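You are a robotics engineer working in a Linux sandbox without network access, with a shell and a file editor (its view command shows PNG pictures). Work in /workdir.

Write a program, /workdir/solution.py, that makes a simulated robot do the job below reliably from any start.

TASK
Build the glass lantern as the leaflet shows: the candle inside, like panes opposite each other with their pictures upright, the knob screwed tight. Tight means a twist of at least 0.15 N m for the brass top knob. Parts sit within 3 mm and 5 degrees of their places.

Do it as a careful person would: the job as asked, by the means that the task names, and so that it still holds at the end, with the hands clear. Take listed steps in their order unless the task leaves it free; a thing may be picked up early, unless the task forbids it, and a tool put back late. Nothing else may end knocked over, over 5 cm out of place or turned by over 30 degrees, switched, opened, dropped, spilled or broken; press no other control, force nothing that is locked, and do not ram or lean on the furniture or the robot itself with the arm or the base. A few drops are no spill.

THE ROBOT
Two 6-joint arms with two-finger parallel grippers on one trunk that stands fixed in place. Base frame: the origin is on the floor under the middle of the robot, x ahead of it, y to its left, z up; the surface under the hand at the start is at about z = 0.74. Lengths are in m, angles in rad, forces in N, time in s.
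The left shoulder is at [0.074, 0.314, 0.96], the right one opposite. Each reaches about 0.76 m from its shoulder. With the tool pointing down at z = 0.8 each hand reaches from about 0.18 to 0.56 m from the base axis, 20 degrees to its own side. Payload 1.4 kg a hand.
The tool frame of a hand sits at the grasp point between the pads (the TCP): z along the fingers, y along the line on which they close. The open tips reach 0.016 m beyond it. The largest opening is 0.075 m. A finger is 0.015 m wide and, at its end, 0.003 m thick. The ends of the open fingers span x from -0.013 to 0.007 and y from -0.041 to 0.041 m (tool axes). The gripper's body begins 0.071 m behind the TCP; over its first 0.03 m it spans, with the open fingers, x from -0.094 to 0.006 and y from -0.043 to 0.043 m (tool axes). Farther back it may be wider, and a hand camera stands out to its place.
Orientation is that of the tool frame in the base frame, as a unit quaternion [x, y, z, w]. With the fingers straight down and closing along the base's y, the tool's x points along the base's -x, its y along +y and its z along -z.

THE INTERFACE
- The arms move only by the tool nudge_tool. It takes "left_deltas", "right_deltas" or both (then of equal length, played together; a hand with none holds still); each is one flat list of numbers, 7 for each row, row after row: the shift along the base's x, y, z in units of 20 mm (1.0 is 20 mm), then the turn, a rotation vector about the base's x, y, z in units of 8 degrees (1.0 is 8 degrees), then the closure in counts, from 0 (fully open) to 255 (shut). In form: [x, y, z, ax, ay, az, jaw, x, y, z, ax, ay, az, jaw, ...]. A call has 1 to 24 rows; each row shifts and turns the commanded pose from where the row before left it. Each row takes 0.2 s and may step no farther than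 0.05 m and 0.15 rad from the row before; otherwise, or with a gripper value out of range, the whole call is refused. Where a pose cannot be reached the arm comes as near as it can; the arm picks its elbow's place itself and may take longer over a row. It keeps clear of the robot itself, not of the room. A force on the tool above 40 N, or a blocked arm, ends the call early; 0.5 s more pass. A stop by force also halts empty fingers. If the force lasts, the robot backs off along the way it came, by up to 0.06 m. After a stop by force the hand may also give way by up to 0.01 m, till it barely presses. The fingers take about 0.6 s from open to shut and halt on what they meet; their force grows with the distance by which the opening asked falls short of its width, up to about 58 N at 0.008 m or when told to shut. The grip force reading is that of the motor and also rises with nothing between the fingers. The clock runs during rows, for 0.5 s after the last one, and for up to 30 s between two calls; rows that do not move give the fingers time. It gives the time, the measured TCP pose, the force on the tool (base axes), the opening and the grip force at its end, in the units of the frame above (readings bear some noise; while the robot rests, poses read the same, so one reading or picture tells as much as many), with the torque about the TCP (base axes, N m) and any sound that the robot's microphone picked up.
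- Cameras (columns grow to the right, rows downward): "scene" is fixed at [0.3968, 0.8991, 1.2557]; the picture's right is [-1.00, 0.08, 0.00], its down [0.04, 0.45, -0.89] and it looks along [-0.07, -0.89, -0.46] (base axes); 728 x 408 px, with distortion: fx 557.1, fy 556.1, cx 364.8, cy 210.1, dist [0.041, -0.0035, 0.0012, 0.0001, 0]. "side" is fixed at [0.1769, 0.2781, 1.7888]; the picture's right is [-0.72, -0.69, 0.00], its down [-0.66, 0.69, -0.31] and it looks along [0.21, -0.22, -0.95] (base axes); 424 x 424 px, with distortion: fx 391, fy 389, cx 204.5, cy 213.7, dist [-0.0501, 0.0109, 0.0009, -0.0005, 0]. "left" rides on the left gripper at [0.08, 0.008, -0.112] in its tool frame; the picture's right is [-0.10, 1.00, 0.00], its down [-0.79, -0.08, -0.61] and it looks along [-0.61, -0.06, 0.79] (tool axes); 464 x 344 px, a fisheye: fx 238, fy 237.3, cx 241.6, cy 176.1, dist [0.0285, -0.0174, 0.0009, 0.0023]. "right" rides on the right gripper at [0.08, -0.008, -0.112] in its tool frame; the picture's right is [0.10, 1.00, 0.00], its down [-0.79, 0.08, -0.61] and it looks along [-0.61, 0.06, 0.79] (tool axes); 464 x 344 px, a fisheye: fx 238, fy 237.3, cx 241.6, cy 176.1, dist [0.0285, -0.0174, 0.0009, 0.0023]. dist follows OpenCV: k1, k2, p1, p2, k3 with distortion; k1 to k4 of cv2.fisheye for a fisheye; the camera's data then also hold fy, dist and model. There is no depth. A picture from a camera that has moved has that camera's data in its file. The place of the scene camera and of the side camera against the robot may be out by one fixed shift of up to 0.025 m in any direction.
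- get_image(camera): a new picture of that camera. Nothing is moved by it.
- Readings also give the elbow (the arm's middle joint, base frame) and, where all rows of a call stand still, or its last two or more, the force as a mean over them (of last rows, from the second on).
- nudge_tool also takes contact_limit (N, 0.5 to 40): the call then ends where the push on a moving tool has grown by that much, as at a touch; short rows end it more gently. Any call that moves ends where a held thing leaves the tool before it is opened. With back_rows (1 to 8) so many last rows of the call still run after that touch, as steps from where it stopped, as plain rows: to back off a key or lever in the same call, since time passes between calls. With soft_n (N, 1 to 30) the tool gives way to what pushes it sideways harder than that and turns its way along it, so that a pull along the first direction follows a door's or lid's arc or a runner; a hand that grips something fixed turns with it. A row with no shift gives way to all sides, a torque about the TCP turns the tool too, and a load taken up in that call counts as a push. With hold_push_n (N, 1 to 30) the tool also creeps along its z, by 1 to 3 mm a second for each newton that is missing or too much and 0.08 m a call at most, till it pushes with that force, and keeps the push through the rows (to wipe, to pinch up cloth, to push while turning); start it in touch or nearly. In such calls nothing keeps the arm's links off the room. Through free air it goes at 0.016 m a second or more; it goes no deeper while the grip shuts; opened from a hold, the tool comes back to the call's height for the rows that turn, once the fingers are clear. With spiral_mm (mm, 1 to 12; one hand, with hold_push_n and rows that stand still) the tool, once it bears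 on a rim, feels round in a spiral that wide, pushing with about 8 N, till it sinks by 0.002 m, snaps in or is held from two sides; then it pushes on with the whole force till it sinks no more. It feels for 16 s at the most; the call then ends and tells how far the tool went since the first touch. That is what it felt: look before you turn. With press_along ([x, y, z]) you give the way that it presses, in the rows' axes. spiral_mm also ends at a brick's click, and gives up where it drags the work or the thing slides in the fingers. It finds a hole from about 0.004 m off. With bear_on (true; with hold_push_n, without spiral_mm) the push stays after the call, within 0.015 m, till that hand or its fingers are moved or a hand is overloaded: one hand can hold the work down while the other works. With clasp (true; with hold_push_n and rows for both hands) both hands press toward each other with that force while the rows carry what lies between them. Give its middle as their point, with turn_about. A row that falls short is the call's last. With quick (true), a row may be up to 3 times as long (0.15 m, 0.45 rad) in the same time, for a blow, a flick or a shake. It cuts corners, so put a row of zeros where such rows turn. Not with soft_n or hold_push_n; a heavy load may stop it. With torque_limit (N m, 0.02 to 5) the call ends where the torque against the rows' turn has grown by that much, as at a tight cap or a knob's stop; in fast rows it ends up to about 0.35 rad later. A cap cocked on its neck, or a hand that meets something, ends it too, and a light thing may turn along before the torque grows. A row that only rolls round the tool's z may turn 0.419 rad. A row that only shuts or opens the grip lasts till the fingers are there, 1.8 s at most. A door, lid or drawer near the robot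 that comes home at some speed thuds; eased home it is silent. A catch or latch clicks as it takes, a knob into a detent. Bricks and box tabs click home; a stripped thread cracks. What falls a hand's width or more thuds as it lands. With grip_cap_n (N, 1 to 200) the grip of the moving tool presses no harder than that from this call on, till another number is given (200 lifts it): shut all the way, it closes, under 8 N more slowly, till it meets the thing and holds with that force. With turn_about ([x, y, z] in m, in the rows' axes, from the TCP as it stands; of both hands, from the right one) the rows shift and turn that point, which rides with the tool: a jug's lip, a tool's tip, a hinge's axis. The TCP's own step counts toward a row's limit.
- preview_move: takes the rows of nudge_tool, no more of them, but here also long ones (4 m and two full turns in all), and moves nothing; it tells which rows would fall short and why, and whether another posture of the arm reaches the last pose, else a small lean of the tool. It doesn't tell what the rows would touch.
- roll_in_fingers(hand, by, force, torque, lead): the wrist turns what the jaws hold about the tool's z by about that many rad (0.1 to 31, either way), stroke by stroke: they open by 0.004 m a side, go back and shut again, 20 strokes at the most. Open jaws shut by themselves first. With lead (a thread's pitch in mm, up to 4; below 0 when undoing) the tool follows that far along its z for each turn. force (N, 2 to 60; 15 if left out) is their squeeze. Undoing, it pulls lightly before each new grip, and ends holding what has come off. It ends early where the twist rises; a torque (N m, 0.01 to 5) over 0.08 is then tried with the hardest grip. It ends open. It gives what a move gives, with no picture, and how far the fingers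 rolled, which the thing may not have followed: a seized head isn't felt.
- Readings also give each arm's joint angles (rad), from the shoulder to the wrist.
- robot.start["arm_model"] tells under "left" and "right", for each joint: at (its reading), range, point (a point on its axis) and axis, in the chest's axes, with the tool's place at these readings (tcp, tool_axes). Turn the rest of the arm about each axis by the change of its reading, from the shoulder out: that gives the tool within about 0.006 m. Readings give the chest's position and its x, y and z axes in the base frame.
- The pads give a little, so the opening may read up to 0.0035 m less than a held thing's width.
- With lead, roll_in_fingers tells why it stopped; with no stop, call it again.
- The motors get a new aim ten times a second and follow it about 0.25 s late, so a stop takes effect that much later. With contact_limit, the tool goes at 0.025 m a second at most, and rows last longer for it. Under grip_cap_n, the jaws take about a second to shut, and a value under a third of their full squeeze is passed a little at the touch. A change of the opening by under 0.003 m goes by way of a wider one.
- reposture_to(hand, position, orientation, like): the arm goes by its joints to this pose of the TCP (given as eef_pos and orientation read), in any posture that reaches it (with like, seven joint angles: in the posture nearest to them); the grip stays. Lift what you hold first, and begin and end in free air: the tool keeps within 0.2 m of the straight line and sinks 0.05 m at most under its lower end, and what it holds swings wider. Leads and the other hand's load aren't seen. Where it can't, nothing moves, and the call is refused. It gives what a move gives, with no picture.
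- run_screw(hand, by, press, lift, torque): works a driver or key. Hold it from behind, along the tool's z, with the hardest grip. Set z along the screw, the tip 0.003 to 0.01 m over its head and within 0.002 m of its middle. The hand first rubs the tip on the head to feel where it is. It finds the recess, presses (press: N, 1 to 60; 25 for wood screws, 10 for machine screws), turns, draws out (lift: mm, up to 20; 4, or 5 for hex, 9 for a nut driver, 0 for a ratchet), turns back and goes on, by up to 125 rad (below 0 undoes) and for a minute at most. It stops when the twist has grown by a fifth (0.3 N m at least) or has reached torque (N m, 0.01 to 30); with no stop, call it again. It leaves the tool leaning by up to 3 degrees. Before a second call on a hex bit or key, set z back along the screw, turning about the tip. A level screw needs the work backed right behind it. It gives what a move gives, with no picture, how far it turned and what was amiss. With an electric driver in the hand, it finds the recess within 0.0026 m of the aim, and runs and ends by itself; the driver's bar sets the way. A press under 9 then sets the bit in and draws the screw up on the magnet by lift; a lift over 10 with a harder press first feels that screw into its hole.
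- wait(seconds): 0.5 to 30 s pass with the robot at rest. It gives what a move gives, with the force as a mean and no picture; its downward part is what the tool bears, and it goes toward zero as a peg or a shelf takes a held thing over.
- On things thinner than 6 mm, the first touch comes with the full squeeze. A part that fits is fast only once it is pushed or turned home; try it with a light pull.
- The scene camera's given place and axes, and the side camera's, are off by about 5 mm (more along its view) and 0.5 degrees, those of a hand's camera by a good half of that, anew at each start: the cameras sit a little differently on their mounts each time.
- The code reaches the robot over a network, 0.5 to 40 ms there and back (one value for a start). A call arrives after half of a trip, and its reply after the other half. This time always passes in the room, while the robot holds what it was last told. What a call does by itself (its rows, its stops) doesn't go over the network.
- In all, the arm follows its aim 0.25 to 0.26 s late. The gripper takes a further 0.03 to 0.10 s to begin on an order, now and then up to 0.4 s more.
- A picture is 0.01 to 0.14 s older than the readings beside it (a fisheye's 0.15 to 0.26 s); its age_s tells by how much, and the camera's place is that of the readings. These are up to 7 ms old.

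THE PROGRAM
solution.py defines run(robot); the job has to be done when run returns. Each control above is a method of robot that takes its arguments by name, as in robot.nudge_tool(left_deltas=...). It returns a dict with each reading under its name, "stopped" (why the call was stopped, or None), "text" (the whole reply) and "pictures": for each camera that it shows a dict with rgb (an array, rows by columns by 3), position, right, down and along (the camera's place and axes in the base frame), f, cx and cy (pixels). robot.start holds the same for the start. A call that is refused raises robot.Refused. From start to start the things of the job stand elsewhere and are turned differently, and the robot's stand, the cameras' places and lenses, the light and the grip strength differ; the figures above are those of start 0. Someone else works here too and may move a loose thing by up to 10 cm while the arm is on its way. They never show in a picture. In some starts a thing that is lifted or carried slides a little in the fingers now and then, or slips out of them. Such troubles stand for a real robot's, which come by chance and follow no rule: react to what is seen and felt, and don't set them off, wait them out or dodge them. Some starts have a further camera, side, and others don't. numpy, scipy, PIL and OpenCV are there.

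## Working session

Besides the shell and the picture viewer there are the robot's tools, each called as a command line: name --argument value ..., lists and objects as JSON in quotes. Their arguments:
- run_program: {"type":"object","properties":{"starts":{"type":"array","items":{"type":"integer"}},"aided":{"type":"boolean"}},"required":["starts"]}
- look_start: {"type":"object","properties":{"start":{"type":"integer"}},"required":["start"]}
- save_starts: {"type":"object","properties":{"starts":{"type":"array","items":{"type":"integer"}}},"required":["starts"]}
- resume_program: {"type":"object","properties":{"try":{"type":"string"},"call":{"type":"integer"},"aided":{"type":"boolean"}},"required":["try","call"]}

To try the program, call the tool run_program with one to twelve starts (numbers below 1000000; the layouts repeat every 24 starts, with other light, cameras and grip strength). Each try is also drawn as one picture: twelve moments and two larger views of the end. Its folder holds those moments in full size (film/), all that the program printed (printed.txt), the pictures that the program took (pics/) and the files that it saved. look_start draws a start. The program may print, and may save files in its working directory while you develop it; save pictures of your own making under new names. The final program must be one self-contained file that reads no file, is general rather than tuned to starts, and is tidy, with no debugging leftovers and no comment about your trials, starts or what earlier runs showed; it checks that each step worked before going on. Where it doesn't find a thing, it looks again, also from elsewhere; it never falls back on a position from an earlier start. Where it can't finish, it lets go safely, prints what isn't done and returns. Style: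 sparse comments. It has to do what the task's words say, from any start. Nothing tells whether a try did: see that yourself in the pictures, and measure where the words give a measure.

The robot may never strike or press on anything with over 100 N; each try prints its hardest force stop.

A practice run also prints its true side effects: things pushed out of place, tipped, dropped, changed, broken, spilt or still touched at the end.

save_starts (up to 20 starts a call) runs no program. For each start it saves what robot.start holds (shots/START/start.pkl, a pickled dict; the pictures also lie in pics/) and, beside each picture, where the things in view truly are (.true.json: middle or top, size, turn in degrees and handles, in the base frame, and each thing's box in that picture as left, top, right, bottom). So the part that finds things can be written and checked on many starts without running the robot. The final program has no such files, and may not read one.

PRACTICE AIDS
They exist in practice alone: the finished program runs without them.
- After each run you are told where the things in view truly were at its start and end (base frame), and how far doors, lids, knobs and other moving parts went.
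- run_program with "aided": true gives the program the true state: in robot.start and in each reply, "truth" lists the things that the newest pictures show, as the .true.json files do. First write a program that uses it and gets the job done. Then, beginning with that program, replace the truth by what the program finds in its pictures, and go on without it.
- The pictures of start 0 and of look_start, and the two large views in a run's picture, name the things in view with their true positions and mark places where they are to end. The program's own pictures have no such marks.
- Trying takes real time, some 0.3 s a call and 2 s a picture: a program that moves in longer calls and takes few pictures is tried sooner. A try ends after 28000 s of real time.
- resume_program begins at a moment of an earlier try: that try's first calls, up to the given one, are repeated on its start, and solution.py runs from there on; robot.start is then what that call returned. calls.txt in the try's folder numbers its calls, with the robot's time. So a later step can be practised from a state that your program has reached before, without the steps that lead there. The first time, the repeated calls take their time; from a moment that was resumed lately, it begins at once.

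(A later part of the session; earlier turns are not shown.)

```bash
cd /workdir; cat src/a_geom.py src/b_shape.py src/c_view.py
```

```text
"""Builds the glass lantern: cup, candle, posts, panes, roof, cowl and knob."""
import collections
import contextlib
import functools
import itertools

import cv2
import numpy as np
from scipy.spatial import ConvexHull
from scipy.spatial.transform import Rotation

# ---------------------------------------------------------------- geometry

X, Y, Z = np.eye(3)
DOWN = np.diag([-1.0, 1.0, -1.0])
TABLE = 0.74
rad = np.radians
norm = np.linalg.norm


class Trouble(Exception):
    """A step that did not work out."""


def rx(a):
    c, s = np.cos(a), np.sin(a)
    return np.array([[1, 0, 0], [0, c, -s], [0, s, c]])


def ry(a):
    c, s = np.cos(a), np.sin(a)
    return np.array([[c, 0, s], [0, 1, 0], [-s, 0, c]])


def rz(a):
    c, s = np.cos(a), np.sin(a)
    return np.array([[c, -s, 0], [s, c, 0], [0, 0, 1]])


def rot(v):
    return cv2.Rodrigues(np.array(v, float))[0]


def rotvec(R):
    return Rotation.from_matrix(R).as_rotvec()


def skew(v):
    return np.array([[0, -v[2], v[1]], [v[2], 0, -v[0]], [-v[1], v[0], 0]])


def unit(v):
    return v / (norm(v, axis=-1, keepdims=True) + 1e-12)


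def pose(R=np.eye(3), p=0):
    T = np.eye(4)
    T[:3, :3], T[:3, 3] = R, p
    return T


def shift(*p):
    return pose(p=p)


def inv(T):
    return pose(T[:3, :3].T, -T[:3, :3].T @ T[:3, 3])


def apply(T, points):
    return points @ T[:3, :3].T + T[:3, 3]


def twist(x):
    return pose(rot(x[3:]), x[:3])


def untwist(T):
    return np.r_[T[:3, 3], rotvec(T[:3, :3])]


def adjoint(T):
    A = np.zeros((6, 6))
    A[:3, :3] = A[3:, 3:] = T[:3, :3]
    A[:3, 3:] = skew(T[:3, 3]) @ T[:3, :3]
    return A


def blend(A, B, t):
    turn = rotvec(B[:3, :3] @ A[:3, :3].T)
    return pose(rot(t * turn) @ A[:3, :3], A[:3, 3] + t * (B[:3, 3] - A[:3, 3]))


def lean(T):
    return np.arccos(np.clip(T[2, 2], -1, 1))


def heading(T):
    return np.arctan2(T[1, 0] - T[0, 1], T[0, 0] + T[1, 1])


def levelled(T):
    return pose(rz(heading(T)), T[:3, 3])


def turns(count):
    return [pose(rz(2 * np.pi * k / count)) for k in range(count)]


def aligned(T, other, folds):
    """T, turned by its own symmetry so that it points most nearly like the other pose."""
    angle, step = heading(inv(T) @ other), 2 * np.pi / folds
    return T @ pose(rz(angle if folds > 4 else step * round(angle / step)))


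def corners(lo, hi):
    return np.array(list(itertools.product(*zip(lo, hi))), float)


class Solid:
    """A convex body, kept as its bounding planes."""

    def __init__(self, points):
        self.points = np.array(points, float)
        planes = np.unique(ConvexHull(self.points).equations.round(6), axis=0)
        self.normals, self.offsets = planes[:, :3], planes[:, 3]
        self.centre = self.points.mean(0)
        self.radius = norm(self.points - self.centre, axis=1).max()

    def distance(self, points):
        return (points @ self.normals.T + self.offsets).max(1)

    def rind(self, step):
        """Points on the edges and faces, about one step apart."""
        rows = [self.points]
        for a, b, c in self.points[ConvexHull(self.points).simplices]:
            n = int(2 * max(norm(a - b), norm(b - c), norm(c - a)) / step) + 1
            rows += [a + (b - a) * i / n + np.outer(np.arange(n + 1 - i), c - a) / n for i in range(n + 1)]
        rows = np.vstack(rows)
        return rows[np.unique(np.round(rows / step), axis=0, return_index=True)[1]]

    def hides(self, points, eye, grow):
        start = points @ self.normals.T + self.offsets - grow
        end = self.normals @ eye + self.offsets - grow
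        t = start / (start - end + 1e-12)
        enter = np.where(start > end, t, 0).max(1).clip(0)
        leave = np.where(start < end, t, 1).min(1).clip(None, 1)
        return enter < leave


# ---------------------------------------------------------------- kinematics

UPPER, FORE, FORE_ANGLE = 0.264, np.hypot(0.245, 0.06), np.arctan2(0.06, 0.245)
WRIST = np.array([0.044, 0, 0.1663])
LOWEST = np.array([-1.5, -1.2, 0.3, -1.536, 0.4, -2.059])
HIGHEST = np.array([1.5, 1.7, 2.9, 1.536, 2.74, 2.059])


def chain(side, q):
    """Joint points, joint axes and tool pose; side is 1 for the left arm, -1 for the right."""
    R = rz(-side * q[0])
    base = np.array([0.06, 0.3 * side, 0.96])
    shoulder = base + 0.02 * R[:, 0]
    elbow = shoulder + R @ ry(q[1]) @ [0, 0, UPPER]
    pitch = elbow + R @ ry(q[1] + q[2] - np.pi / 2) @ [0.245, 0, 0.06]
    P = R @ ry(q[1] + q[2] + q[3] - np.pi)
    wrist = pitch - 0.074 * P[:, 2]
    Q = P @ rx(side * (q[4] - np.pi / 2))
    tool = Q @ rz(side * q[5]) @ DOWN
    axes = np.array([-side * Z, R[:, 1], R[:, 1], R[:, 1], side * P[:, 0], side * Q[:, 2]])
    return np.array([base, shoulder, elbow, pitch, wrist, wrist]), axes, pose(tool, wrist + tool @ WRIST)


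def joints_for(side, T):
    """Joint angles for a tool pose; out of reach, the elbow comes out nearly straight."""
    R = T[:3, :3]
    w = T[:3, 3] - R @ WRIST - [0.06, 0.3 * side, 0.96]
    yaw = np.arctan2(w[1], w[0])
    M = rz(-yaw) @ R @ DOWN
    phi = np.arctan2(M[0, 2], M[2, 2])
    r, z = np.hypot(w[0], w[1]) - 0.02 + 0.074 * np.sin(phi), w[2] + 0.074 * np.cos(phi)
    span = np.hypot(r, z)
    bend = np.arccos(min(0.993, max(-1, (span ** 2 - UPPER ** 2 - FORE ** 2) / (2 * UPPER * FORE))))
    lift = np.arctan2(r, z) - np.arctan2(FORE * np.sin(bend), UPPER + FORE * np.cos(bend))
    return np.array([-side * yaw, lift, bend + FORE_ANGLE, phi + np.pi - lift - bend - FORE_ANGLE,
                     np.pi / 2 - side * np.arcsin(min(1, max(-1, M[1, 2]))), side * np.arctan2(M[1, 0], M[1, 1])])


def leeway(q):
    """How far the joints keep from their limits and the elbow from being stretched."""
    return min((q - LOWEST).min(), (HIGHEST - q).min(), q[2] - 0.5)


def sag_torques(side, q):
    points, axes, tool = chain(side, q)
    places = np.array([points[1:3].mean(0), points[2:4].mean(0), points[4], apply(tool, np.array([-0.04, 0, -0.11]))])
    carried = np.array([[0, 0, 0, 0], [1.4, 1, 0.5, 1], [0, 1, 0.5, 1], [0, 0, 0.5, 1], [0, 0, 0, 1], [0, 0, 0, 1]])
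    lever = carried @ places - carried.sum(1)[:, None] * points
    return 9.81 * (axes[:, 1] * lever[:, 0] - axes[:, 0] * lever[:, 1])


# ---------------------------------------------------------------- shapes

class Shape:
    """Edges, skin and convex bodies of a part, with z along its upright axis."""

    def __init__(self, colour, folds):
        self.colour, self.folds = colour, folds
        self.edges, self.skin = np.zeros((0, 13)), np.zeros((0, 6))
        self.solids, self.cones, self.wells = [], [], []

    def line(self, a, b, face, other=None, step=0.004, sharp=True):
        """An edge between two faces; one that is not sharp shows only as an outline."""
        a, b = np.array(a, float), np.array(b, float)
        count = max(2, round(norm(b - a) / step))
        trim = min(0.0015 / norm(b - a), 0.25)
        rest = np.r_[unit(b - a), face, face if other is None else other, sharp]
        self.edges = np.vstack([self.edges] + [np.r_[a + t * (b - a), rest] for t in np.linspace(trim, 1 - trim, count)])

    def box(self, lo, hi, step=0.004, drawn=True):
        lo, hi = np.array(lo, float), np.array(hi, float)
        self.solids.append(Solid(corners(lo, hi)))
        axes = np.eye(3)
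        for i, j, k in ((0, 1, 2), (1, 2, 0), (2, 0, 1)):
            across = [np.linspace(lo[n], hi[n], 2 * max(2, int((hi[n] - lo[n]) / 0.008)) + 1)[1::2] for n in (j, k)]
            for side, level in ((-1, lo[i]), (1, hi[i])):
                points = [np.r_[level * axes[i] + u * axes[j] + v * axes[k], side * axes[i]] for u, v in itertools.product(*across)]
                self.skin = np.vstack([self.skin, points])
            for a, b in itertools.product((-1, 1), repeat=2) if drawn else ():
                p = (hi if a > 0 else lo) * axes[j] + (hi if b > 0 else lo) * axes[k]
                self.line(p + lo * axes[i], p + hi * axes[i], a * axes[j], b * axes[k], step)

    def opening(self, x, y, z, a, b):
        rim = [(x - a, y - b, z), (x + a, y - b, z), (x + a, y + b, z), (x - a, y + b, z)]
        for i in range(4):
            self.line(rim[i - 1], rim[i], Z, step=0.003)

    def ring(self, r, z, below=(0, 1), above=(0, 1), sharp=True):
        count = int(np.clip(2 * np.pi * r / 0.003, 12, 48))
        rows = [np.r_[R @ [r, 0, z], R @ Y, R @ [below[0], 0, below[1]], R @ [above[0], 0, above[1]], sharp]
                for R in map(rz, np.arange(count) * 2 * np.pi / count)]
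        self.edges = np.vstack([self.edges, rows])

    def well(self, r, floor, top):
        self.ring(r, top)
        self.wells.append((top, np.array([np.r_[S[:3, :3] @ [r, 0, floor], S[:3, 1], 0, 0, 0] for S in turns(48)])))

    def lathe(self, profile, sharp):
        """A convex turned body from (radius, height) pairs; sharp lists the pairs that are creases."""
        profile = np.array(profile, float)
        along = unit(np.diff(profile, axis=0))
        faces = np.vstack([[0, -1], along[:, ::-1] * [1, -1], [0, 1]])
        spokes = [rz(a) for a in np.arange(16) * np.pi / 8]
        self.solids.append(Solid([R @ [r, 0, z] for r, z in profile for R in spokes]))
        for i, (r, z) in enumerate(profile):
            self.ring(r, z, faces[i], faces[i + 1], i in sharp)
        self.cones += [(a, b, n) for a, b, n in zip(profile, profile[1:], faces[1:]) if norm(b - a) > 0.004]
        closed = np.vstack([[0, profile[0, 1]], profile, [0, profile[-1, 1]]])
        for a, b, n in zip(closed, closed[1:], faces):
            count = max(1, round(norm(b - a) / 0.007))
            for r, z in a + np.outer(np.arange(count) + 0.5, b - a) / count:
                self.skin = np.vstack([self.skin] + [np.r_[R @ [r, 0, z], R @ [n[0], 0, n[1]]] for R in spokes])

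    def unhidden(self, points, eye):
        return ~np.any([solid.hides(points, eye, -3e-4) for solid in self.solids] + [np.zeros(len(points))], axis=0)

    def contour(self, eye):
        """Points and directions of the edges that show from the eye, and the way out of the shape at its outline."""
        sight = unit(eye - self.edges[:, :3])
        facing = np.c_[(sight * self.edges[:, 6:9]).sum(1), (sight * self.edges[:, 9:12]).sum(1)]
        outline = facing.min(1) < 0.03
        rows = np.c_[self.edges[:, :6], (self.edges[:, 6:9] + self.edges[:, 9:12]) * outline[:, None]]
        rows = [rows[(facing.max(1) > 0.03) & ((self.edges[:, 12] > 0) | outline)]]
        for a, b, n in self.cones:
            cosine = (n[0] * a[0] - n[1] * (eye[2] - a[1])) / (n[0] * np.hypot(*eye[:2]) + 1e-12)
            for side in (-1, 1) if abs(cosine) < 0.97 else ():
                R = rz(np.arctan2(eye[1], eye[0]) + side * np.arccos(cosine))
                start, span = R @ [a[0], 0, a[1]], R @ [b[0] - a[0], 0, b[1] - a[1]]
                count = round(norm(span) / 0.0025)
                rows += [np.r_[start + span * (k + 0.5) / count, unit(span), R @ [n[0], 0, n[1]]] for k in range(count)]
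        rows = np.vstack(rows)
        rows = [rows[self.unhidden(rows[:, :3], eye)]]
        for top, floor in self.wells if eye[2] > 0.05 else ():
            passing = floor[:, :2] + (eye[:2] - floor[:, :2]) * (top - floor[0, 2]) / (eye[2] - floor[0, 2])
            rows.append(floor[norm(passing, axis=1) < floor[0, 0] - 0.001])
        points, directions, faces = np.hsplit(np.vstack(rows), 3)
        out = unit(np.cross(directions, eye - points))
        out *= np.sign((out * faces).sum(1))[:, None]
        return points, directions, out * self.unhidden(2 * (points + 0.002 * out) - eye, eye)[:, None]

    def surface(self, eye, upward):
        """Points that show the part's own colour; the flanks of wax take that of their surroundings."""
        facing = (unit(eye - self.skin[:, :3]) * self.skin[:, 3:]).sum(1) > 0.3
        points = self.skin[facing & ((self.skin[:, 3:] @ upward > 0.5) | (self.colour != 'wax')), :3]
        points = points[::len(points) // 250 + 1]
        return points[self.unhidden(points, eye)]

    def hull(self):
        return np.vstack([solid.points for solid in self.solids])

    def rind(self):
        return np.vstack([solid.rind(0.008) for solid in self.solids])

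    def bounds(self):
        return self.hull.min(0), self.hull.max(0)

    @property
    def middle(self):
        return np.mean(self.bounds, 0)


def plinth_shape():
    shape = Shape('dark', 4)
    shape.box((-0.07, -0.07, 0.0016), (0.07, 0.07, 0.026))
    shape.well(0.0268, 0.014, 0.026)
    for x, y in itertools.product((-0.05, 0.05), repeat=2):
        shape.opening(x, y, 0.026, 0.0068, 0.0068)
    return shape


def roof_shape():
    shape = Shape('dark', 4)
    shape.box((-0.067, -0.067, 0.0009), (0.067, 0.067, 0.012))
    shape.box((-0.0199, -0.0199, 0.012), (0.0199, 0.0199, 0.032), step=0.003)
    shape.box((-0.003, -0.003, 0.032), (0.003, 0.003, 0.058), drawn=False)
    for x, y in itertools.product((-0.05, 0.05), repeat=2):
        shape.opening(x, y, 0.012, 0.0068, 0.0068)
    for side in (-0.0312, 0.0312):
        shape.opening(side, 0, 0.012, 0.0032, 0.0146)
        shape.opening(0, side, 0.012, 0.0146, 0.0032)
    return shape


def post_shape():
    shape = Shape('wood', 4)
    half, groove, tenon = 0.0089, 0.0023, 0.0057
    shape.box((-half, -half, 0), (half, half, 0.12), drawn=False)
    for R in map(rz, np.arange(4) * np.pi / 2):
        shape.line(R @ [half, half, 0], R @ [half, half, 0.12], R @ X, R @ Y, step=0.006)
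        for side in (-1, 1):
            shape.line(R @ [half, side * groove, 0], R @ [half, side * groove, 0.12], R @ X, step=0.006)
            for z, end in ((0, -Z), (0.12, Z)):
                shape.line(R @ [half, side * groove, z], R @ [half, side * half, z], R @ X, end, step=0.002)
        for z, end in ((-0.0107, -Z), (0.1307, Z)):
            shape.line(R @ [tenon, -0.005, z], R @ [tenon, 0.005, z], R @ X, end, step=0.002, sharp=False)
    shape.box((-tenon, -tenon, -0.0107), (tenon, tenon, 0.1307), drawn=False)
    return shape


def slab_shape(colour, x, y, foot, top, step):
    shape = Shape(colour, 2)
    shape.box((-x, -y, foot), (x, y, top), step)
    return shape


def round_shape(colour, *pieces):
    shape = Shape(colour, 24)
    for profile, sharp in pieces:
        shape.lathe(profile, sharp)
    return shape


PLINTH, ROOF, POST = plinth_shape(), roof_shape(), post_shape()
RACK, BOARD = (slab_shape('board', 0.135, 0.12, 0.001, top, 0.006) for top in (0.018, 0.012))
PANES = [slab_shape(colour, 0.044, 0.0015, 0, 0.118, 0.004) for colour in ('orange', 'green')]
CANDLE = round_shape('wax', ([(0.0202, 0), (0.0202, 0.0365)], [0, 1]))
KNOB = round_shape('brass', ([(0.0098, 0), (0.0098, 0.0145)], [0]), ([(0.014, 0.0145), (0.014, 0.024), (0.011, 0.0275)], [0]))
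COWL = round_shape('copper', ([(0.0279, 0), (0.0279, 0.0098), (0.008, 0.016)], [0, 1]))
COWL.ring(0.0035, 0.016)
CUP = round_shape('brass', ([(0.026, 0), (0.026, 0.024)], [1]))
CUP.edges = CUP.edges[CUP.edges[:, 2] > 0]  # the mirroring wall hides its foot
CUP.well(0.0228, 0.0035, 0.024)


# ---------------------------------------------------------------- pictures

# Ranges of hue (degrees), saturation and brightness, as logarithms against the table's colour.
COLOURS = {
    'dark': [((-10, 37), (0.09, 0.5), (-2.6, -0.45)), ((-10, 55), (0.09, 0.7), (-2.6, -1.2))],
    'wood': [((44, 58), (0.33, 0.58), (-1.5, -0.25)), ((42, 58), (0.33, 0.7), (-2.0, -0.9))],
    'board': [((48, 80), (0.19, 0.32), (-0.7, 0.5))],
    'copper': [((29, 50), (0.5, 1.1), (-1.6, 0.4))],
    'brass': [((62, 90), (0.42, 2.0), (-1.8, 0.6))],
    'wax': [((35, 100), (0.035, 0.16), (-0.1, 0.7)), ((48, 100), (0.05, 0.18), (-0.6, 0.7))],
    'orange': [((-20, 47), (0.48, 1.2), (-1.4, 0.1)), ((-50, 45), (0.12, 1.2), (-2.4, -0.9))],
    'green': [((92, 230), (0.12, 1.0), (-1.4, 0.1)), ((75, 260), (0.06, 1.0), (-2.4, -0.8))],
    'table': [((-180, 360), (-1, 0.035), (-0.6, 0.3))],
}


def within(value, limits, soft):
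    return np.clip(np.minimum(value - limits[0], limits[1] - value) / soft + 1, 0, 1)


def chroma(rgb):
    level = np.log(cv2.GaussianBlur(rgb.astype(np.float32), (0, 0), 0.7) + 12)
    return level[..., :2] - level[..., 1:], level[..., 1]


def hidden(points, eye, things, blockers=()):
    """Which points the things, or further (solids, pose, growth) triples, hide from the eye."""
    result, rays = np.zeros(len(points), bool), unit(points - eye)
    for solids, T, grow in list(blockers) + [(thing.shape.solids, thing.pose, 5e-4) for thing in things]:
        back = inv(T)
        for solid in solids:
            towards = apply(T, solid.centre) - eye
            near = ~result & (rays @ towards > np.sqrt(max(0, towards @ towards - (solid.radius + 2 * grow) ** 2)) - 1e-9)
            near |= norm(towards) < solid.radius + 2 * grow
            if near.any():
                result[near] |= solid.hides(apply(back, points[near]), apply(back, eye), grow)
    return result


class View:
    """A hand camera's picture, with the camera's pose in the base frame."""

    def __init__(self, picture, arm):
        self.rgb, self.arm, self.q, self.opening = picture['rgb'], arm, arm.q, arm.opening
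        self.focal, self.centre = np.array([picture['f'], picture['fy']]), np.array([picture['cx'], picture['cy']])
        self.dist = np.r_[np.array(picture['dist'])[::-1], 1]
        self.masks, self.other_hand = {}, hand_solids(arm.other.tool(), arm.other.opening, own=False)
        self.place()

    def place(self, correction=np.eye(4)):
        self.tool = correction @ self.arm.tool(self.q)
        self.pose = self.tool @ twist(self.arm.errors[12:18]) @ self.arm.mount
        self.eye = self.pose[:3, 3]
        self.blockers = hand_solids(self.tool, self.opening, own=True) + self.other_hand

    def light(self):
        return cv2.GaussianBlur(((self.rgb / 128) ** 2.1 * 128).astype(np.float32), (0, 0), 0.6)

    def tones(self):
        cast, level = chroma(self.rgb)
        white = (self.rgb > [249, 249, 220]).all(2)
        cast = (cast - self.arm.tint) * ~white[..., None]
        saturation = norm(cast, axis=2)
        table = level[(saturation < 0.02) & (level > np.log(120))]
        level = level - (np.percentile(table, 65) if len(table) > 2000 else np.log(200))
        clipped = (self.rgb[..., 0] > 249) & (level < cast[..., 1] - 0.03)
        saturation[clipped] = np.maximum(saturation[clipped], 0.22)
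        white &= level > 0.08  # overexposed wax
        cast[white], saturation[white] = (0.04, 0.07), 0.08
        return np.degrees(np.arctan2(cast[..., 1], cast[..., 0]) + 1.5) % 360 - np.degrees(1.5), saturation, level

    def mask(self, colour):
        """How well each pixel fits the colour, from 0 to 1."""
        if colour not in self.masks:
            hue, saturation, level = self.tones
            fits = [within(hue, a, 5) * within(saturation, b, 0.015 + 0.1 * saturation) * within(level, c, 0.2) for a, b, c in COLOURS[colour]]
            self.masks[colour] = mask = np.max(fits, 0).astype(np.float32)
            if colour in ('brass', 'copper', 'orange', 'green'):  # highlights and pictures belong to them
                outlines = cv2.findContours((mask > 0.5).astype(np.uint8), cv2.RETR_EXTERNAL, cv2.CHAIN_APPROX_SIMPLE)[0]
                cv2.drawContours(mask, outlines, -1, 1.0, cv2.FILLED)
        return self.masks[colour]

    def project(self, points):
        p = (points - self.eye) @ self.pose[:3, :3]
        r = np.hypot(p[..., 0], p[..., 1]) + 1e-12
        angle = np.arctan2(r, p[..., 2])
        bent = angle * np.polyval(self.dist, np.minimum(angle ** 2, 2.0))
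        return p[..., :2] * (bent / r)[..., None] * self.focal + self.centre

    def sees(self, points, others=()):
        """Which points lie in the picture and are hidden neither by the hand nor by the other things."""
        size = np.array(self.rgb.shape[1::-1])
        off = self.project(points) - size / 2
        seen = (abs(off) < size / 2 - 4).all(1) & (norm(off, axis=1) < 245)
        seen[seen] = ~hidden(points[seen], self.eye, others, self.blockers)
        return seen

    @staticmethod
    def sample(image, uv, mode=cv2.INTER_LINEAR):
        uv = uv.astype(np.float32)
        return cv2.remap(image, uv[..., 0], uv[..., 1], mode, borderMode=cv2.BORDER_REPLICATE)

    def edge_near(self, uv, normals, reach, colour, outline):
        """Offset along each (outward) normal to the most likely edge, and how much that edge counts."""
        steps = np.arange(-int(reach) - 4, int(reach) + 4.01, 0.5)
        line = uv[:, None] + steps[None, :, None] * normals[:, None]
        along = normals[:, None, ::-1] * [1, -1]
        profile = sum(self.sample(self.light, line + a * along, cv2.INTER_CUBIC) for a in (-1, 0, 1)) / 3
        slope = norm(profile[:, 4:-2] - profile[:, 2:-4], axis=2)
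        before, here, after = slope[:, :-2], slope[:, 1:-1], slope[:, 2:]
        offset = steps[4:-4] + 0.25 * (before - after) / np.minimum(before - 2 * here + after, -1e-6)
        strength = here / np.sqrt(profile[:, 4:-4].mean(2).clip(0) + 25)
        strength = np.minimum(strength, 1.5) * (here > before) * (here >= after) * (strength > 0.25)
        if colour:
            fits = self.sample(self.mask(colour), line)
            inner, outer = np.maximum(fits[:, :-8], fits[:, 2:-6]), fits[:, 8:]
            strength *= (0.15 + 0.85 * inner) * np.where(outline[:, None], 1 - 0.6 * outer, 0.1 + 0.9 * outer)
        best = np.arange(len(uv)), (strength * np.exp(-0.5 * (offset / reach) ** 2)).argmax(1)
        return np.where(strength[best] > 0, offset[best], 0), np.minimum(strength[best], 1)

    def edge_terms(self, shape, T, reach, others, start):
        """Edge offsets in pixels, their weights and their slopes against a twist of T; the others hide it as at its start."""
        points, directions, out = shape.contour(apply(inv(T), self.eye))
        colour = None if shape is CANDLE or shape in PANES and reach < 2.5 else shape.colour  # their rims have no colour of their own
        seen = self.sees(apply(T, points)) & (out.any(1) | (reach < 4) | (colour is None))
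        seen[seen] = ~hidden(apply(start, points[seen]), self.eye, others)
        points, directions, out = points[seen], directions[seen], out[seen]
        if len(points) < 12:
            return np.zeros(0), np.zeros(0), np.zeros((0, 6))
        uv = self.project(apply(T, points))
        slopes = np.stack([self.project(apply(T, points + 1e-5 * axis)) - uv for axis in np.eye(3)], 2) / 1e-5
        normals = unit(np.einsum('nij,nj->ni', slopes, directions)[:, ::-1] * [1, -1])
        slopes = np.einsum('ni,nij->nj', normals, slopes)
        sign = np.where((slopes * out).sum(1) < 0, -1, 1)[:, None]
        found = self.edge_near(uv, normals * sign, reach, colour, out.any(1))
        return *found, sign * np.c_[slopes, np.cross(points, slopes)]

    def fill(self, shape, T, shifts, others=()):
        """For each shift of the shape: how well its colour fills it and stops at its outline, and how much of it shows."""
        eye = apply(inv(T), self.eye)
        skin, (points, _, out) = shape.surface(eye, T[2, :3]), shape.contour(eye)
        halo = (points + out * 3 * norm(eye) / self.focal[0])[out.any(1)]
        if not len(skin) or not len(halo):
            return np.zeros((2, len(shifts)))
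        parts = []
        for points in (skin[::len(skin) // 50 + 1], halo[::len(halo) // 40 + 1]):
            points = apply(T, points) + shifts[:, None]
            seen = self.sees(points.reshape(-1, 3), others).reshape(points.shape[:2])
            fits = self.sample(self.mask(shape.colour), self.project(points))
            parts += [(fits * seen).sum(1) / (seen.sum(1) + 1e-6), seen.mean(1)]
        return parts[0] - 0.7 * parts[2], np.minimum(parts[1], parts[3])


def table_tint(views):
    """The table's colour cast in one camera: the commonest nearly grey cast on the table's plane."""
    spots, casts = np.array(list(itertools.product(np.arange(0.3, 0.62, 0.01), np.arange(-0.6, 0.6, 0.01), [TABLE]))), []
    for view in views:
        u, v = view.project(spots[view.sees(spots)]).astype(int).T
        casts.append(chroma(view.rgb)[0][v, u][(view.rgb[v, u].max(1) < 250) & (view.rgb[v, u].min(1) > 90)])
    casts, tint = np.vstack(casts), np.array([-0.02, 0.05])
    for width in (0.08, 0.05, 0.03, 0.02):
        tint = np.median(np.vstack([tint, casts[norm(casts - tint, axis=1) < width]]), 0)
    return tint


FIXED = (1e-7,) * 6


class Link:
    """An unknown pose, held to its start within the given spread."""

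    def __init__(self, start, spread=FIXED, seed=None):
        self.start, self.spread, self.pose = start, np.array(spread), start if seed is None else seed


def adjust(sights, reach):
    """Fits links to edges. A sight is a view, a shape, the links whose product is its pose, and what may hide it.

    Gives each sight's match and count of edge points, and the information gained on the links."""
    links = list(dict.fromkeys(link for sight in sights for link in sight[2]))
    prior = np.diag(np.concatenate([link.spread for link in links]) ** -2)
    for width in [w for w in (12, 8, 6, 5, 4, 4, 2.5, 2, 1.5, 1, 1) if w <= reach]:
        terms = []
        for k, (view, shape, factors, others) in enumerate(sights):
            T, start = (functools.reduce(np.matmul, poses) for poses in zip(*[(link.pose, link.start) for link in factors]))
            offset, strength, slopes = view.edge_terms(shape, T, width, others, start)
            J, tail = np.zeros((len(offset), len(links), 6)), np.eye(4)
            for link in factors[::-1]:
                J[:, links.index(link)], tail = slopes @ adjoint(inv(tail)), link.pose @ tail
            weight = strength * min(1, 80 / (strength.sum() + 1e-9)) / 0.4 ** 2
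            terms.append((offset, strength, weight, J.reshape(len(offset), len(prior)), np.full(len(offset), k)))
        offset, strength, weight, J, owner = map(np.concatenate, zip(*terms))
        away, step = np.concatenate([untwist(inv(link.start) @ link.pose) for link in links]), np.zeros(len(prior))
        for _ in range(3):
            trust = weight / (1 + ((offset - J @ step) / (0.45 * width)) ** 2)
            info = J.T @ (J * trust[:, None])
            step = np.linalg.solve(info + prior, J.T @ (trust * offset) - prior @ away)
        for link, part in zip(links, step.reshape(-1, 6)):
            link.pose = link.pose @ twist(part)
    hits = np.minimum(2.5 * strength, 1) * np.exp(-0.5 * ((offset - J @ step) / 0.7) ** 2)
    counts = np.bincount(owner, minlength=len(sights))
    return np.bincount(owner, hits, len(sights)) / np.maximum(counts, 1), counts, info


class Fit:
    """One shape's pose fitted to the edges in some views."""

    def __init__(self, views, shape, start, spread, reach=4, others=(), seed=None):
        link = Link(start, spread, seed)
        matches, counts, self.info = adjust([(view, shape, [link], others) for view in views], reach)
        self.pose, self.count, self.match = link.pose, counts.sum(), matches @ counts / max(counts.sum(), 1)
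```

```bash
cd /workdir; cat src/d_arm.py src/e_calib.py src/f_find.py
```

```text
# ---------------------------------------------------------------- arms

# Sections of a finger: z, the far end of its x, and its inner and outer y.
FINGER = [[(0.016, -0.011, 0, 0.003), (-0.0085, -0.025, 0, 0.0065)],
          [(-0.0085, -0.025, 0, 0.0065), (-0.023, -0.035, 0, 0.012), (-0.05, -0.053, 0, 0.023), (-0.066, -0.066, 0, 0.023)],
          [(0.008, -0.015, 0.002, 0.004), (-0.023, -0.048, 0.002, 0.009)],
          [(-0.023, -0.048, 0.002, 0.009), (-0.046, -0.094, 0.002, 0.016), (-0.066, -0.094, 0.002, 0.023)]]
FINGERS = {side: [Solid([(x, side * y, z) for z, far, *ys in part for x in (far, 0.007) for y in ys]) for part in FINGER] for side in (-1, 1)}
BODY = Solid(corners((-0.094, -0.046, -0.16), (0.01, 0.046, -0.066)))
CAMERA = Solid(corners((0.06, -0.03, -0.145), (0.11, 0.03, -0.1)))
FULL_OPENING = 0.075
FRICTION = np.array([1.6, 5.5, 1.5, 1, 2.6, 2.3]) * 1e-3  # how far each joint stays behind its aim

# What the motors do not read: joint offsets, sag per N m, the camera's twist about the TCP, the whole arm's twist.
USUAL_ERRORS = np.array([0, 0, 0, 0, 0, 0, 0, 1.1, -0.5, 10, 19, 25, 0, 0, 0, 0, -2.5, 0, 0, 0, 2, 0, -19, 0]) * 1e-3
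ERROR_SPREAD = np.array([8, 9, 7, 50, 30, 40, 1, 0.4, 0.5, 5, 6, 20, 0.5, 0.6, 0.5, 4, 3.5, 10, 1.2, 1.5, 1, 2.5, 3.5, 1]) * 1e-3


FINGER_RIND = {side: np.vstack([part.rind(step) for part, step in zip(FINGERS[side], (0.005, 0.012, 0.007, 0.01))]) for side in (-1, 1)}
HAND_RIND = np.vstack([BODY.rind(0.016), CAMERA.rind(0.014)])


def hand_solids(tool, opening, own):
    """What a hand hides from its own camera, or from the other one."""
    fingers = [(FINGERS[side][:2 if own else 4], tool @ shift(0, side * opening / 2, 0), 8e-4 if own else 0.003) for side in (-1, 1)]
    return fingers + [([BODY] if own else [BODY, CAMERA], tool, 0.006)]


def finger_outline(opening):
    shape = Shape(None, 1)
    strokes = [((7.5, 2.5, 11), (7.5, 5.7, -7.5), 8), ((7.5, 10.7, -23), (7.5, 19.8, -45), 8), ((7.5, 22.5, -53), (7.5, 22.3, -64), 4),
               ((-13.1, 0, 8), (-37.9, 0, -30), 14), ((7.5, 0.8, 12.9), (7.5, 2.2, 12.9), 2)]
    for side, (a, b, count) in itertools.product((-1, 1), strokes):
        a, b = ((np.array(p) / 1000 + opening / 2 * Y) * [1, side, 1] for p in (a, b))
        shape.line(a, b, X, step=norm(a - b) / count)
    return shape


class Arm:
    """One arm: its calibration, its motions in true poses, and its camera."""

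    def __init__(self, robot, name):
        self.robot, self.name, self.side = robot, name, 1 if name == 'left' else -1
        self.set_errors(USUAL_ERRORS)
        self.read(robot.start)
        self.aim = self.goal = self.q
        self.sag, self.drag, self.parked, self.swept = np.zeros(6), np.zeros(6), False, False
        self.jaw, self.width, self.match, self.tint = FULL_OPENING, 0, 0, np.zeros(2)
        self.other = self.held = self.grip = self.plan = None
        self.lens = picture = robot.start['pictures'][name]
        axes = Rotation.from_matrix(np.c_[picture['right'], picture['down'], picture['along']]).as_matrix()
        self.mount = inv(chain(self.side, self.q)[2]) @ pose(axes, picture['position'])

    def read(self, reply):
        self.q = np.delete(reply[self.name + '_joint angles'], 2)
        self.opening = reply[self.name + '_opening']
        self.force, self.torque = np.array(reply[self.name + '_ft_force']), np.array(reply[self.name + '_ft_torque'])

    def set_errors(self, errors):
        self.errors, self.middle = errors, np.array([0.33, 0.3 * self.side, 0.88])
        self.home = joints_for(self.side, pose(DOWN, self.middle)) + errors[:6]
        self.frame = shift(*self.middle) @ twist(errors[18:]) @ shift(*-chain(self.side, self.home)[2][:3, 3])

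    def true(self, q):
        return q + self.errors[:6] + self.errors[6:12] * sag_torques(self.side, q)

    def tool(self, q=None):
        return self.frame @ chain(self.side, self.true(self.q if q is None else q))[2]

    def solve(self, T):
        """The joint readings at which the tool truly has this pose."""
        q = joints_for(self.side, inv(self.frame) @ T) - self.errors[:6]
        return q if leeway(q) < -0.2 else 2 * q + self.errors[:6] - self.true(q)

    def send(self, aims, **options):
        """Runs through joint aims; tells whether all of them were carried out."""
        closure = float(np.clip(255 * (1 - self.jaw / FULL_OPENING), 0, 255))
        rows, reached = [], []
        for a, b in zip([self.aim] + aims, aims):
            A, B = (chain(self.side, q)[2] for q in (a, b))
            count = int(max(norm((B - A)[:3, 3]) / 0.045, norm(rotvec(B[:3, :3] @ A[:3, :3].T)) / 0.14)) + 1
            rows += [[*(B - A)[:3, 3] / 0.02 / count, *rotvec(B[:3, :3] @ A[:3, :3].T) / rad(8) / count, closure]] * count
            reached += [a + (b - a) * (k + 1) / count for k in range(count)]
        for first in range(0, len(rows), 24):
            reply = self.robot.nudge_tool(**{self.name + '_deltas': np.ravel(rows[first:first + 24]).tolist()}, **options)
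            self.aim = reached[first:first + 24][-1]
            self.read(reply)
            if self.held:
                self.held.pose = self.tool() @ self.grip
            short = reply['stopped'] or 'out of reach' in reply['text']
            if short:
                self.aim = self.goal = self.q
            if short and self.held:
                self.read(self.robot.wait(seconds=1))
            if self.held and self.opening < 0.4 * self.width:
                thing, self.held = self.held, None
                thing.lose('slipped out of the fingers')
            if short:
                return False
        return True

    def follow(self, path, loaded=False, rest=1, **options):
        """Follows joint readings, making up for sag and friction; in contact (loaded), for the sag last seen in free air."""
        if not loaded:
            change = self.aim - self.q - FRICTION * self.drag - self.sag
            self.sag, self.goal = self.sag + change * (0.65 if norm(change) < 0.035 else 1), self.q
        aims = []
        for q in path:
            self.drag, self.goal = np.clip(self.drag + (q - self.goal) / 0.003, -1, 1), q
            aims.append(np.clip(q + self.sag + FRICTION * self.drag, LOWEST, HIGHEST))
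        return self.send(aims + aims[-1:] * rest, **options)

    def line(self, A, B, step):
        turn = norm(rotvec(A[:3, :3].T @ B[:3, :3]))
        count = int(max(norm((B - A)[:3, 3]) / step, turn / min(0.1, 6 * step))) + 1
        poses = [blend(A, B, (k + 1) / count) for k in range(count)]
        solved = [np.clip(self.solve(T), LOWEST, HIGHEST) for T in poses]
        if max(norm(untwist(inv(T) @ self.tool(q)) * [1, 1, 1, 0.1, 0.1, 0.1]) for T, q in zip(poses, solved)) > 0.007:
            raise Trouble('a straight move is out of reach')
        return solved

    def slide(self, T, step=0.01, loaded=False, **options):
        return self.follow(self.line(self.tool(self.goal if loaded else self.q), T, step), loaded, **options)

    def settle(self, T, within=0.001, tip=np.zeros(3)):
        """Corrects until a point of the tool lies where this pose has it; the height matters less."""
        for _ in range(8):
            off = apply(self.tool(), tip) - apply(T, tip)
            if norm(off[:2]) < within and abs(off[2]) < within + 0.001:
                break
            self.slide(T)

    def set_jaw(self, opening, **options):
        self.jaw = opening
        self.send([self.aim] * 3, **options)

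    def look(self):
        return View(self.robot.get_image(camera=self.name)['pictures'][self.name], self)

    def foresee(self, q):
        """The view that the camera would have at these joint readings, with the jaws open."""
        view = View(self.lens, self)
        view.q, view.opening = q, self.opening if self.held else FULL_OPENING
        view.place()
        return view

    def find_fingers(self, views):
        """Corrects the camera's place on the hand by where the fingers show."""
        offsets = []
        for view in views:
            view.blockers, shape = [], finger_outline(view.opening)
            fits = [Fit([view], shape, view.tool, [0.003] * 3 + [1e-5] * 3, 6, seed=view.tool @ shift(x, y, 0))
                    for x in (-0.004, 0, 0.004) for y in (-0.002, 0.002)]
            offsets.append((inv(view.tool) @ max(fits, key=lambda fit: fit.match).pose)[:3, 3])
        self.mount = shift(*-np.median(offsets, 0)) @ self.mount
        for view in views:
            view.place()


# ---------------------------------------------------------------- calibration

class Calibration:
    """Least squares for both arms' errors and the poses of the things that they have sighted."""

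    def __init__(self, arms):
        self.arms, self.marks, self.sightings = arms, [], []
        self.cov = np.diag(np.tile(ERROR_SPREAD, 2) ** 2)

    def terms(self, view, mark, seen, noise):
        """Error of one sighting, its slopes against all unknowns, and its covariance."""
        arm, W = view.arm, self.marks[mark][0]
        points, axes, tool = chain(arm.side, arm.true(view.q))
        back, tool = adjoint(inv(W)), arm.frame @ tool
        joints = adjoint(inv(W) @ arm.frame) @ np.c_[np.cross(points, axes), axes].T
        points, axes, home = chain(arm.side, arm.home)
        offsets = joints - back[:, :3] @ np.cross(axes, home[:3, 3] - points).T
        J, first = np.zeros((6, 48 + 6 * len(self.marks))), 24 * self.arms.index(arm)
        J[:, first:first + 24] = np.c_[offsets, joints * sag_torques(arm.side, view.q), back @ adjoint(tool), back @ adjoint(shift(*arm.middle))]
        J[:, 48 + 6 * mark:54 + 6 * mark] = -np.eye(6)
        error = untwist(inv(W) @ tool @ twist(arm.errors[12:18]) @ arm.mount @ seen)
        return error, J, noise + 0.0012 ** 2 * joints @ joints.T

    def add(self, view, thing, fit):
        """Takes in a sighting; a thing that is not where it was counts as a new mark."""
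        seen = inv(view.pose) @ fit.pose
        noise = np.linalg.inv(fit.info + 1e-2 * np.eye(6))
        if thing.mark is not None:
            turn = inv(fit.pose) @ aligned(fit.pose, self.marks[thing.mark][0], 4)
            seen, noise = seen @ turn, adjoint(inv(turn)) @ noise @ adjoint(inv(turn)).T
            error, J, cov = self.terms(view, thing.mark, seen, noise)
            if error @ np.linalg.solve(cov + J @ self.cov @ J.T + np.diag([1e-3] * 3 + [5e-3] * 3) ** 2, error) > 40:
                thing.mark = None
        if thing.mark is None:
            thing.mark = len(self.marks)
            self.marks.append([view.pose @ seen, thing.shape is PLINTH])
        self.sightings.append((view, thing.mark, seen, noise))
        for _ in range(2):
            self.improve()
        thing.pose = self.marks[thing.mark][0]

    def improve(self):
        H = np.diag(np.r_[np.tile(ERROR_SPREAD, 2) ** -2, np.ones(6 * len(self.marks))])
        b = H @ np.r_[USUAL_ERRORS - self.arms[0].errors, USUAL_ERRORS - self.arms[1].errors, np.zeros(6 * len(self.marks))]
        for k, (W, on_table) in enumerate(self.marks):
            if on_table:
                index, weight = 48 + 6 * k + np.array([2, 3, 4]), np.array([0.0005, 0.002, 0.002]) ** -2
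                H[index, index] += weight
                b[index] += weight * [TABLE - W[2, 3], -W[2, 1], W[2, 0]]
        for sighting in self.sightings:
            error, J, cov = self.terms(*sighting)
            weight = np.linalg.inv(cov)
            weight /= 1 + (error @ weight @ error / 30 if sighting is not self.sightings[-1] else 0)
            H += J.T @ weight @ J
            b -= J.T @ weight @ error
        self.cov = np.linalg.inv(H)
        step = self.cov @ b
        for arm, part in zip(self.arms, step[:48].reshape(2, 24)):
            arm.set_errors(arm.errors + part)
        for mark, part in zip(self.marks, step[48:].reshape(-1, 6)):
            mark[0] = mark[0] @ twist(part)


# ---------------------------------------------------------------- finding things

class Thing:
    def __init__(self, name, shape, T=None):
        self.name, self.shape, self.pose = name, shape, T
        self.mark = self.seat = None
        self.play, self.lost, self.done = np.eye(4), False, False

    def lose(self, how):
        self.seat, self.play, self.lost, self.done = None, np.eye(4), True, False
        raise Trouble('the %s %s' % (self.name, how))

    @property
    def middle(self):
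        return apply(self.pose, self.shape.middle)

    def distance(self, points):
        local = apply(inv(self.pose), np.atleast_2d(points))
        return np.min([solid.distance(local) for solid in self.shape.solids], 0)


def grid(half, step):
    line = np.arange(-round(half / step), round(half / step) + 1) * step
    return np.array(list(itertools.product(line, line, [0])))


def blobs(views, colour, height, size, count, depth=(0.15, 0.75)):
    """The places on a level plane where the views show the most distinct patches of this colour and size."""
    xs, ys = np.arange(*depth, 0.005), np.arange(-0.72, 0.7, 0.005)
    cells = np.stack(np.meshgrid(xs, ys, [height], indexing='ij'), -1).reshape(len(xs), len(ys), 3)
    total, weight = np.zeros((2, len(xs), len(ys)))
    for view in views:
        seen = view.sees(cells.reshape(-1, 3)).reshape(total.shape) / (0.3 + norm(cells - view.eye, axis=2)) ** 4
        total += seen * view.sample(view.mask(colour), view.project(cells))
        weight += seen
    inner, outer = (cv2.GaussianBlur(total, (0, 0), s) / (cv2.GaussianBlur(weight, (0, 0), s) + 1) for s in (60 * size, 160 * size))
    contrast = inner - outer
    peaks = np.argwhere((contrast >= cv2.dilate(contrast, np.ones((5, 5)))) & (contrast > 0.04))
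    return [cells[i, j] for i, j in sorted(peaks, key=lambda p: -contrast[tuple(p)])[:count]]


def filling(views, shape, T, shifts, others=()):
    scores, shown = np.moveaxis([view.fill(shape, T, shifts, others) for view in views], 1, 0)
    return (scores * shown).sum(0) / (shown.sum(0) + 0.1)


def showing(views, shape, T, count, others=(), least=0.5):
    """The views that show the shape best."""
    shown = [view.fill(shape, T, np.zeros((1, 3)), others)[1][0] for view in views]
    order = np.argsort([-part ** 2 / norm(view.eye - T[:3, 3]) for part, view in zip(shown, views)])
    return [views[i] for i in order[:count] if shown[i] > least]


def rest_spread(shape, T):
    """How closely a resting part's pose is known beforehand; panes lean in their slots."""
    if lean(T) < 0.08:
        return [0.004, 0.004, 2e-4, 0.03 if shape in PANES else 0.006, 0.006, 0.05]
    return [0.004, 0.004, 0.002, 0.03, 0.03, 0.05]


def search(views, shape, guesses, half, spread, others=()):
    """The best fit among some guesses, each of which may be off sideways by up to half; upright is likelier than lying."""
    found = []
    for T in guesses:
        for shifts in (grid(half, half / 4), grid(half / 4, half / 8)):
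            scores = filling(views, shape, T, shifts, others)
            T = shift(*shifts[scores.argmax()]) @ T
        found.append((scores.max(), T))
    stances = collections.defaultdict(list)
    for _, T in sorted(found, key=lambda item: -item[0]):
        stances[np.searchsorted([0.08, 1], lean(T))].append(T)
    fits = [Fit(views, shape, T, spread or rest_spread(shape, T), 8, others) for kind in stances.values() for T in kind[:2]]
    for fit in fits:
        fit.fill = filling(views, shape, fit.pose, np.zeros((1, 3)), others)[0]
        fit.score = fit.match * max(fit.fill, 0) * (1 - 0.1 * lean(fit.pose))
    return max(fits, key=lambda fit: fit.score)


def yaws(place, foot):
    return [pose(rz(a), [*place[:2], foot]) for a in np.arange(6) * np.pi / 12]


def lying(shape):
    return pose(ry(np.pi / 2), shape.bounds[1][0] * Z) @ shift(*-shape.middle)


def resting(shape, place, boards):
    """The ways in which a part may rest at a place: on the table, on a board, across its edge or on its side."""
    if shape in (PLINTH, ROOF):
        return yaws(place, TABLE + 0.012 * (shape is ROOF))
    board = min(boards, key=lambda board: board.distance(place)[0])
    local, half = apply(inv(board.pose), place)[:2], board.shape.bounds[1]
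    beyond = abs(local) - half[:2]
    gap = norm(beyond.clip(0)) + min(beyond.max(), 0)
    way = np.sign(local) * (beyond.clip(0) if gap > 0 else beyond == beyond.max())
    height, foot = shape.bounds[1][2], shape.hull[shape.hull[:, 2] < 1e-4, 0].max()
    level = shift(*place[:2], TABLE + half[2] * (gap < 0))
    found = [level @ S @ lying(shape) for S in turns(12 if shape is KNOB else 24)[:12] if shape in (KNOB, CANDLE, POST)]
    if shape.folds > 4:
        found += [shift(*place[:2], z) for z in [TABLE] * int(gap > foot - 0.008) + [TABLE + half[2]] * int(gap < 0.008)]
    if shape.folds > 4 and -0.008 < gap < foot + 0.012:
        tilt = np.arcsin(min(0.7, half[2] / (foot + np.clip(gap - 0.15 * height, 0, foot))))
        R = rz(heading(board.pose) + np.arctan2(way[1], way[0])) @ ry(tilt)
        found.append(pose(R, [*(place - R[:, 2] * height / 2)[:2], TABLE + foot * np.sin(tilt)]))
    return found


def wick_up(views, T):
    """A lying candle's pose, or the same end for end, whichever has the dark wick at its top."""
    def darkness(U):
        wick, total = np.outer(np.linspace(0.0385, 0.0415, 4), Z), 0
        for view in views:
            seen = view.sees(apply(U, wick)) & CANDLE.unhidden(wick, apply(inv(U), view.eye))
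            lines = cv2.dilate(cv2.morphologyEx(view.rgb[..., 1], cv2.MORPH_BLACKHAT, np.ones((7, 7))), np.ones((3, 3)))
            total += (view.sample(lines, view.project(apply(U, wick))[None])[0] * seen).sum()
        return total

    return max((T, T @ pose(rx(np.pi), 2 * CANDLE.middle)), key=darkness)


def sight_slab(view, shape, place, half):
    """The plinth or the roof near a place, in a view whose pose is known only roughly."""
    return search([view], shape, resting(shape, place, ()), half, [0.02] * 3 + [0.1] * 3)


def find_part(views, shape, others, boards, depth):
    """The best fit of a part anywhere on the table, or None."""
    size, fits = max(0.025, 2 * shape.bounds[1][0]), []
    places = blobs(views, shape.colour, TABLE + 0.02, size, 12, depth) * (shape not in PANES)
    for place in [p for p in places if all(thing.distance(p) > 0.004 for thing in others)][:4]:
        near = showing(views, shape, shift(*place[:2], TABLE + 0.006), 4, others)
        if near:
            spread = [0.004, 0.004, 0.002, 0.1, 0.1, 0.1] if shape is ROOF else None
            fits.append(search(near, shape, resting(shape, place, boards), 0.01 + 0.05 * np.ptp(shape.hull, axis=0).max(), spread, others))
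            if fits[-1].score > 0.45:
                break
    return max(fits, key=lambda fit: fit.score, default=None)


def find_boards(views):
    """The rack on the left and the plain board on the right."""
    found = []
    for shape, place in zip((RACK, BOARD), sorted(blobs(views, 'board', TABLE + 0.015, 0.25, 2), key=lambda p: -p[1])):
        T = shift(*place[:2], TABLE)
        near = showing(views, shape, T, 5, least=0.3)
        found.append(search(near, shape, [T @ pose(rz(a)) for a in rad([-6, 0, 6])], 0.06, [0.01, 0.01, 0.002, 0.003, 0.003, 0.05]))
    return found
```

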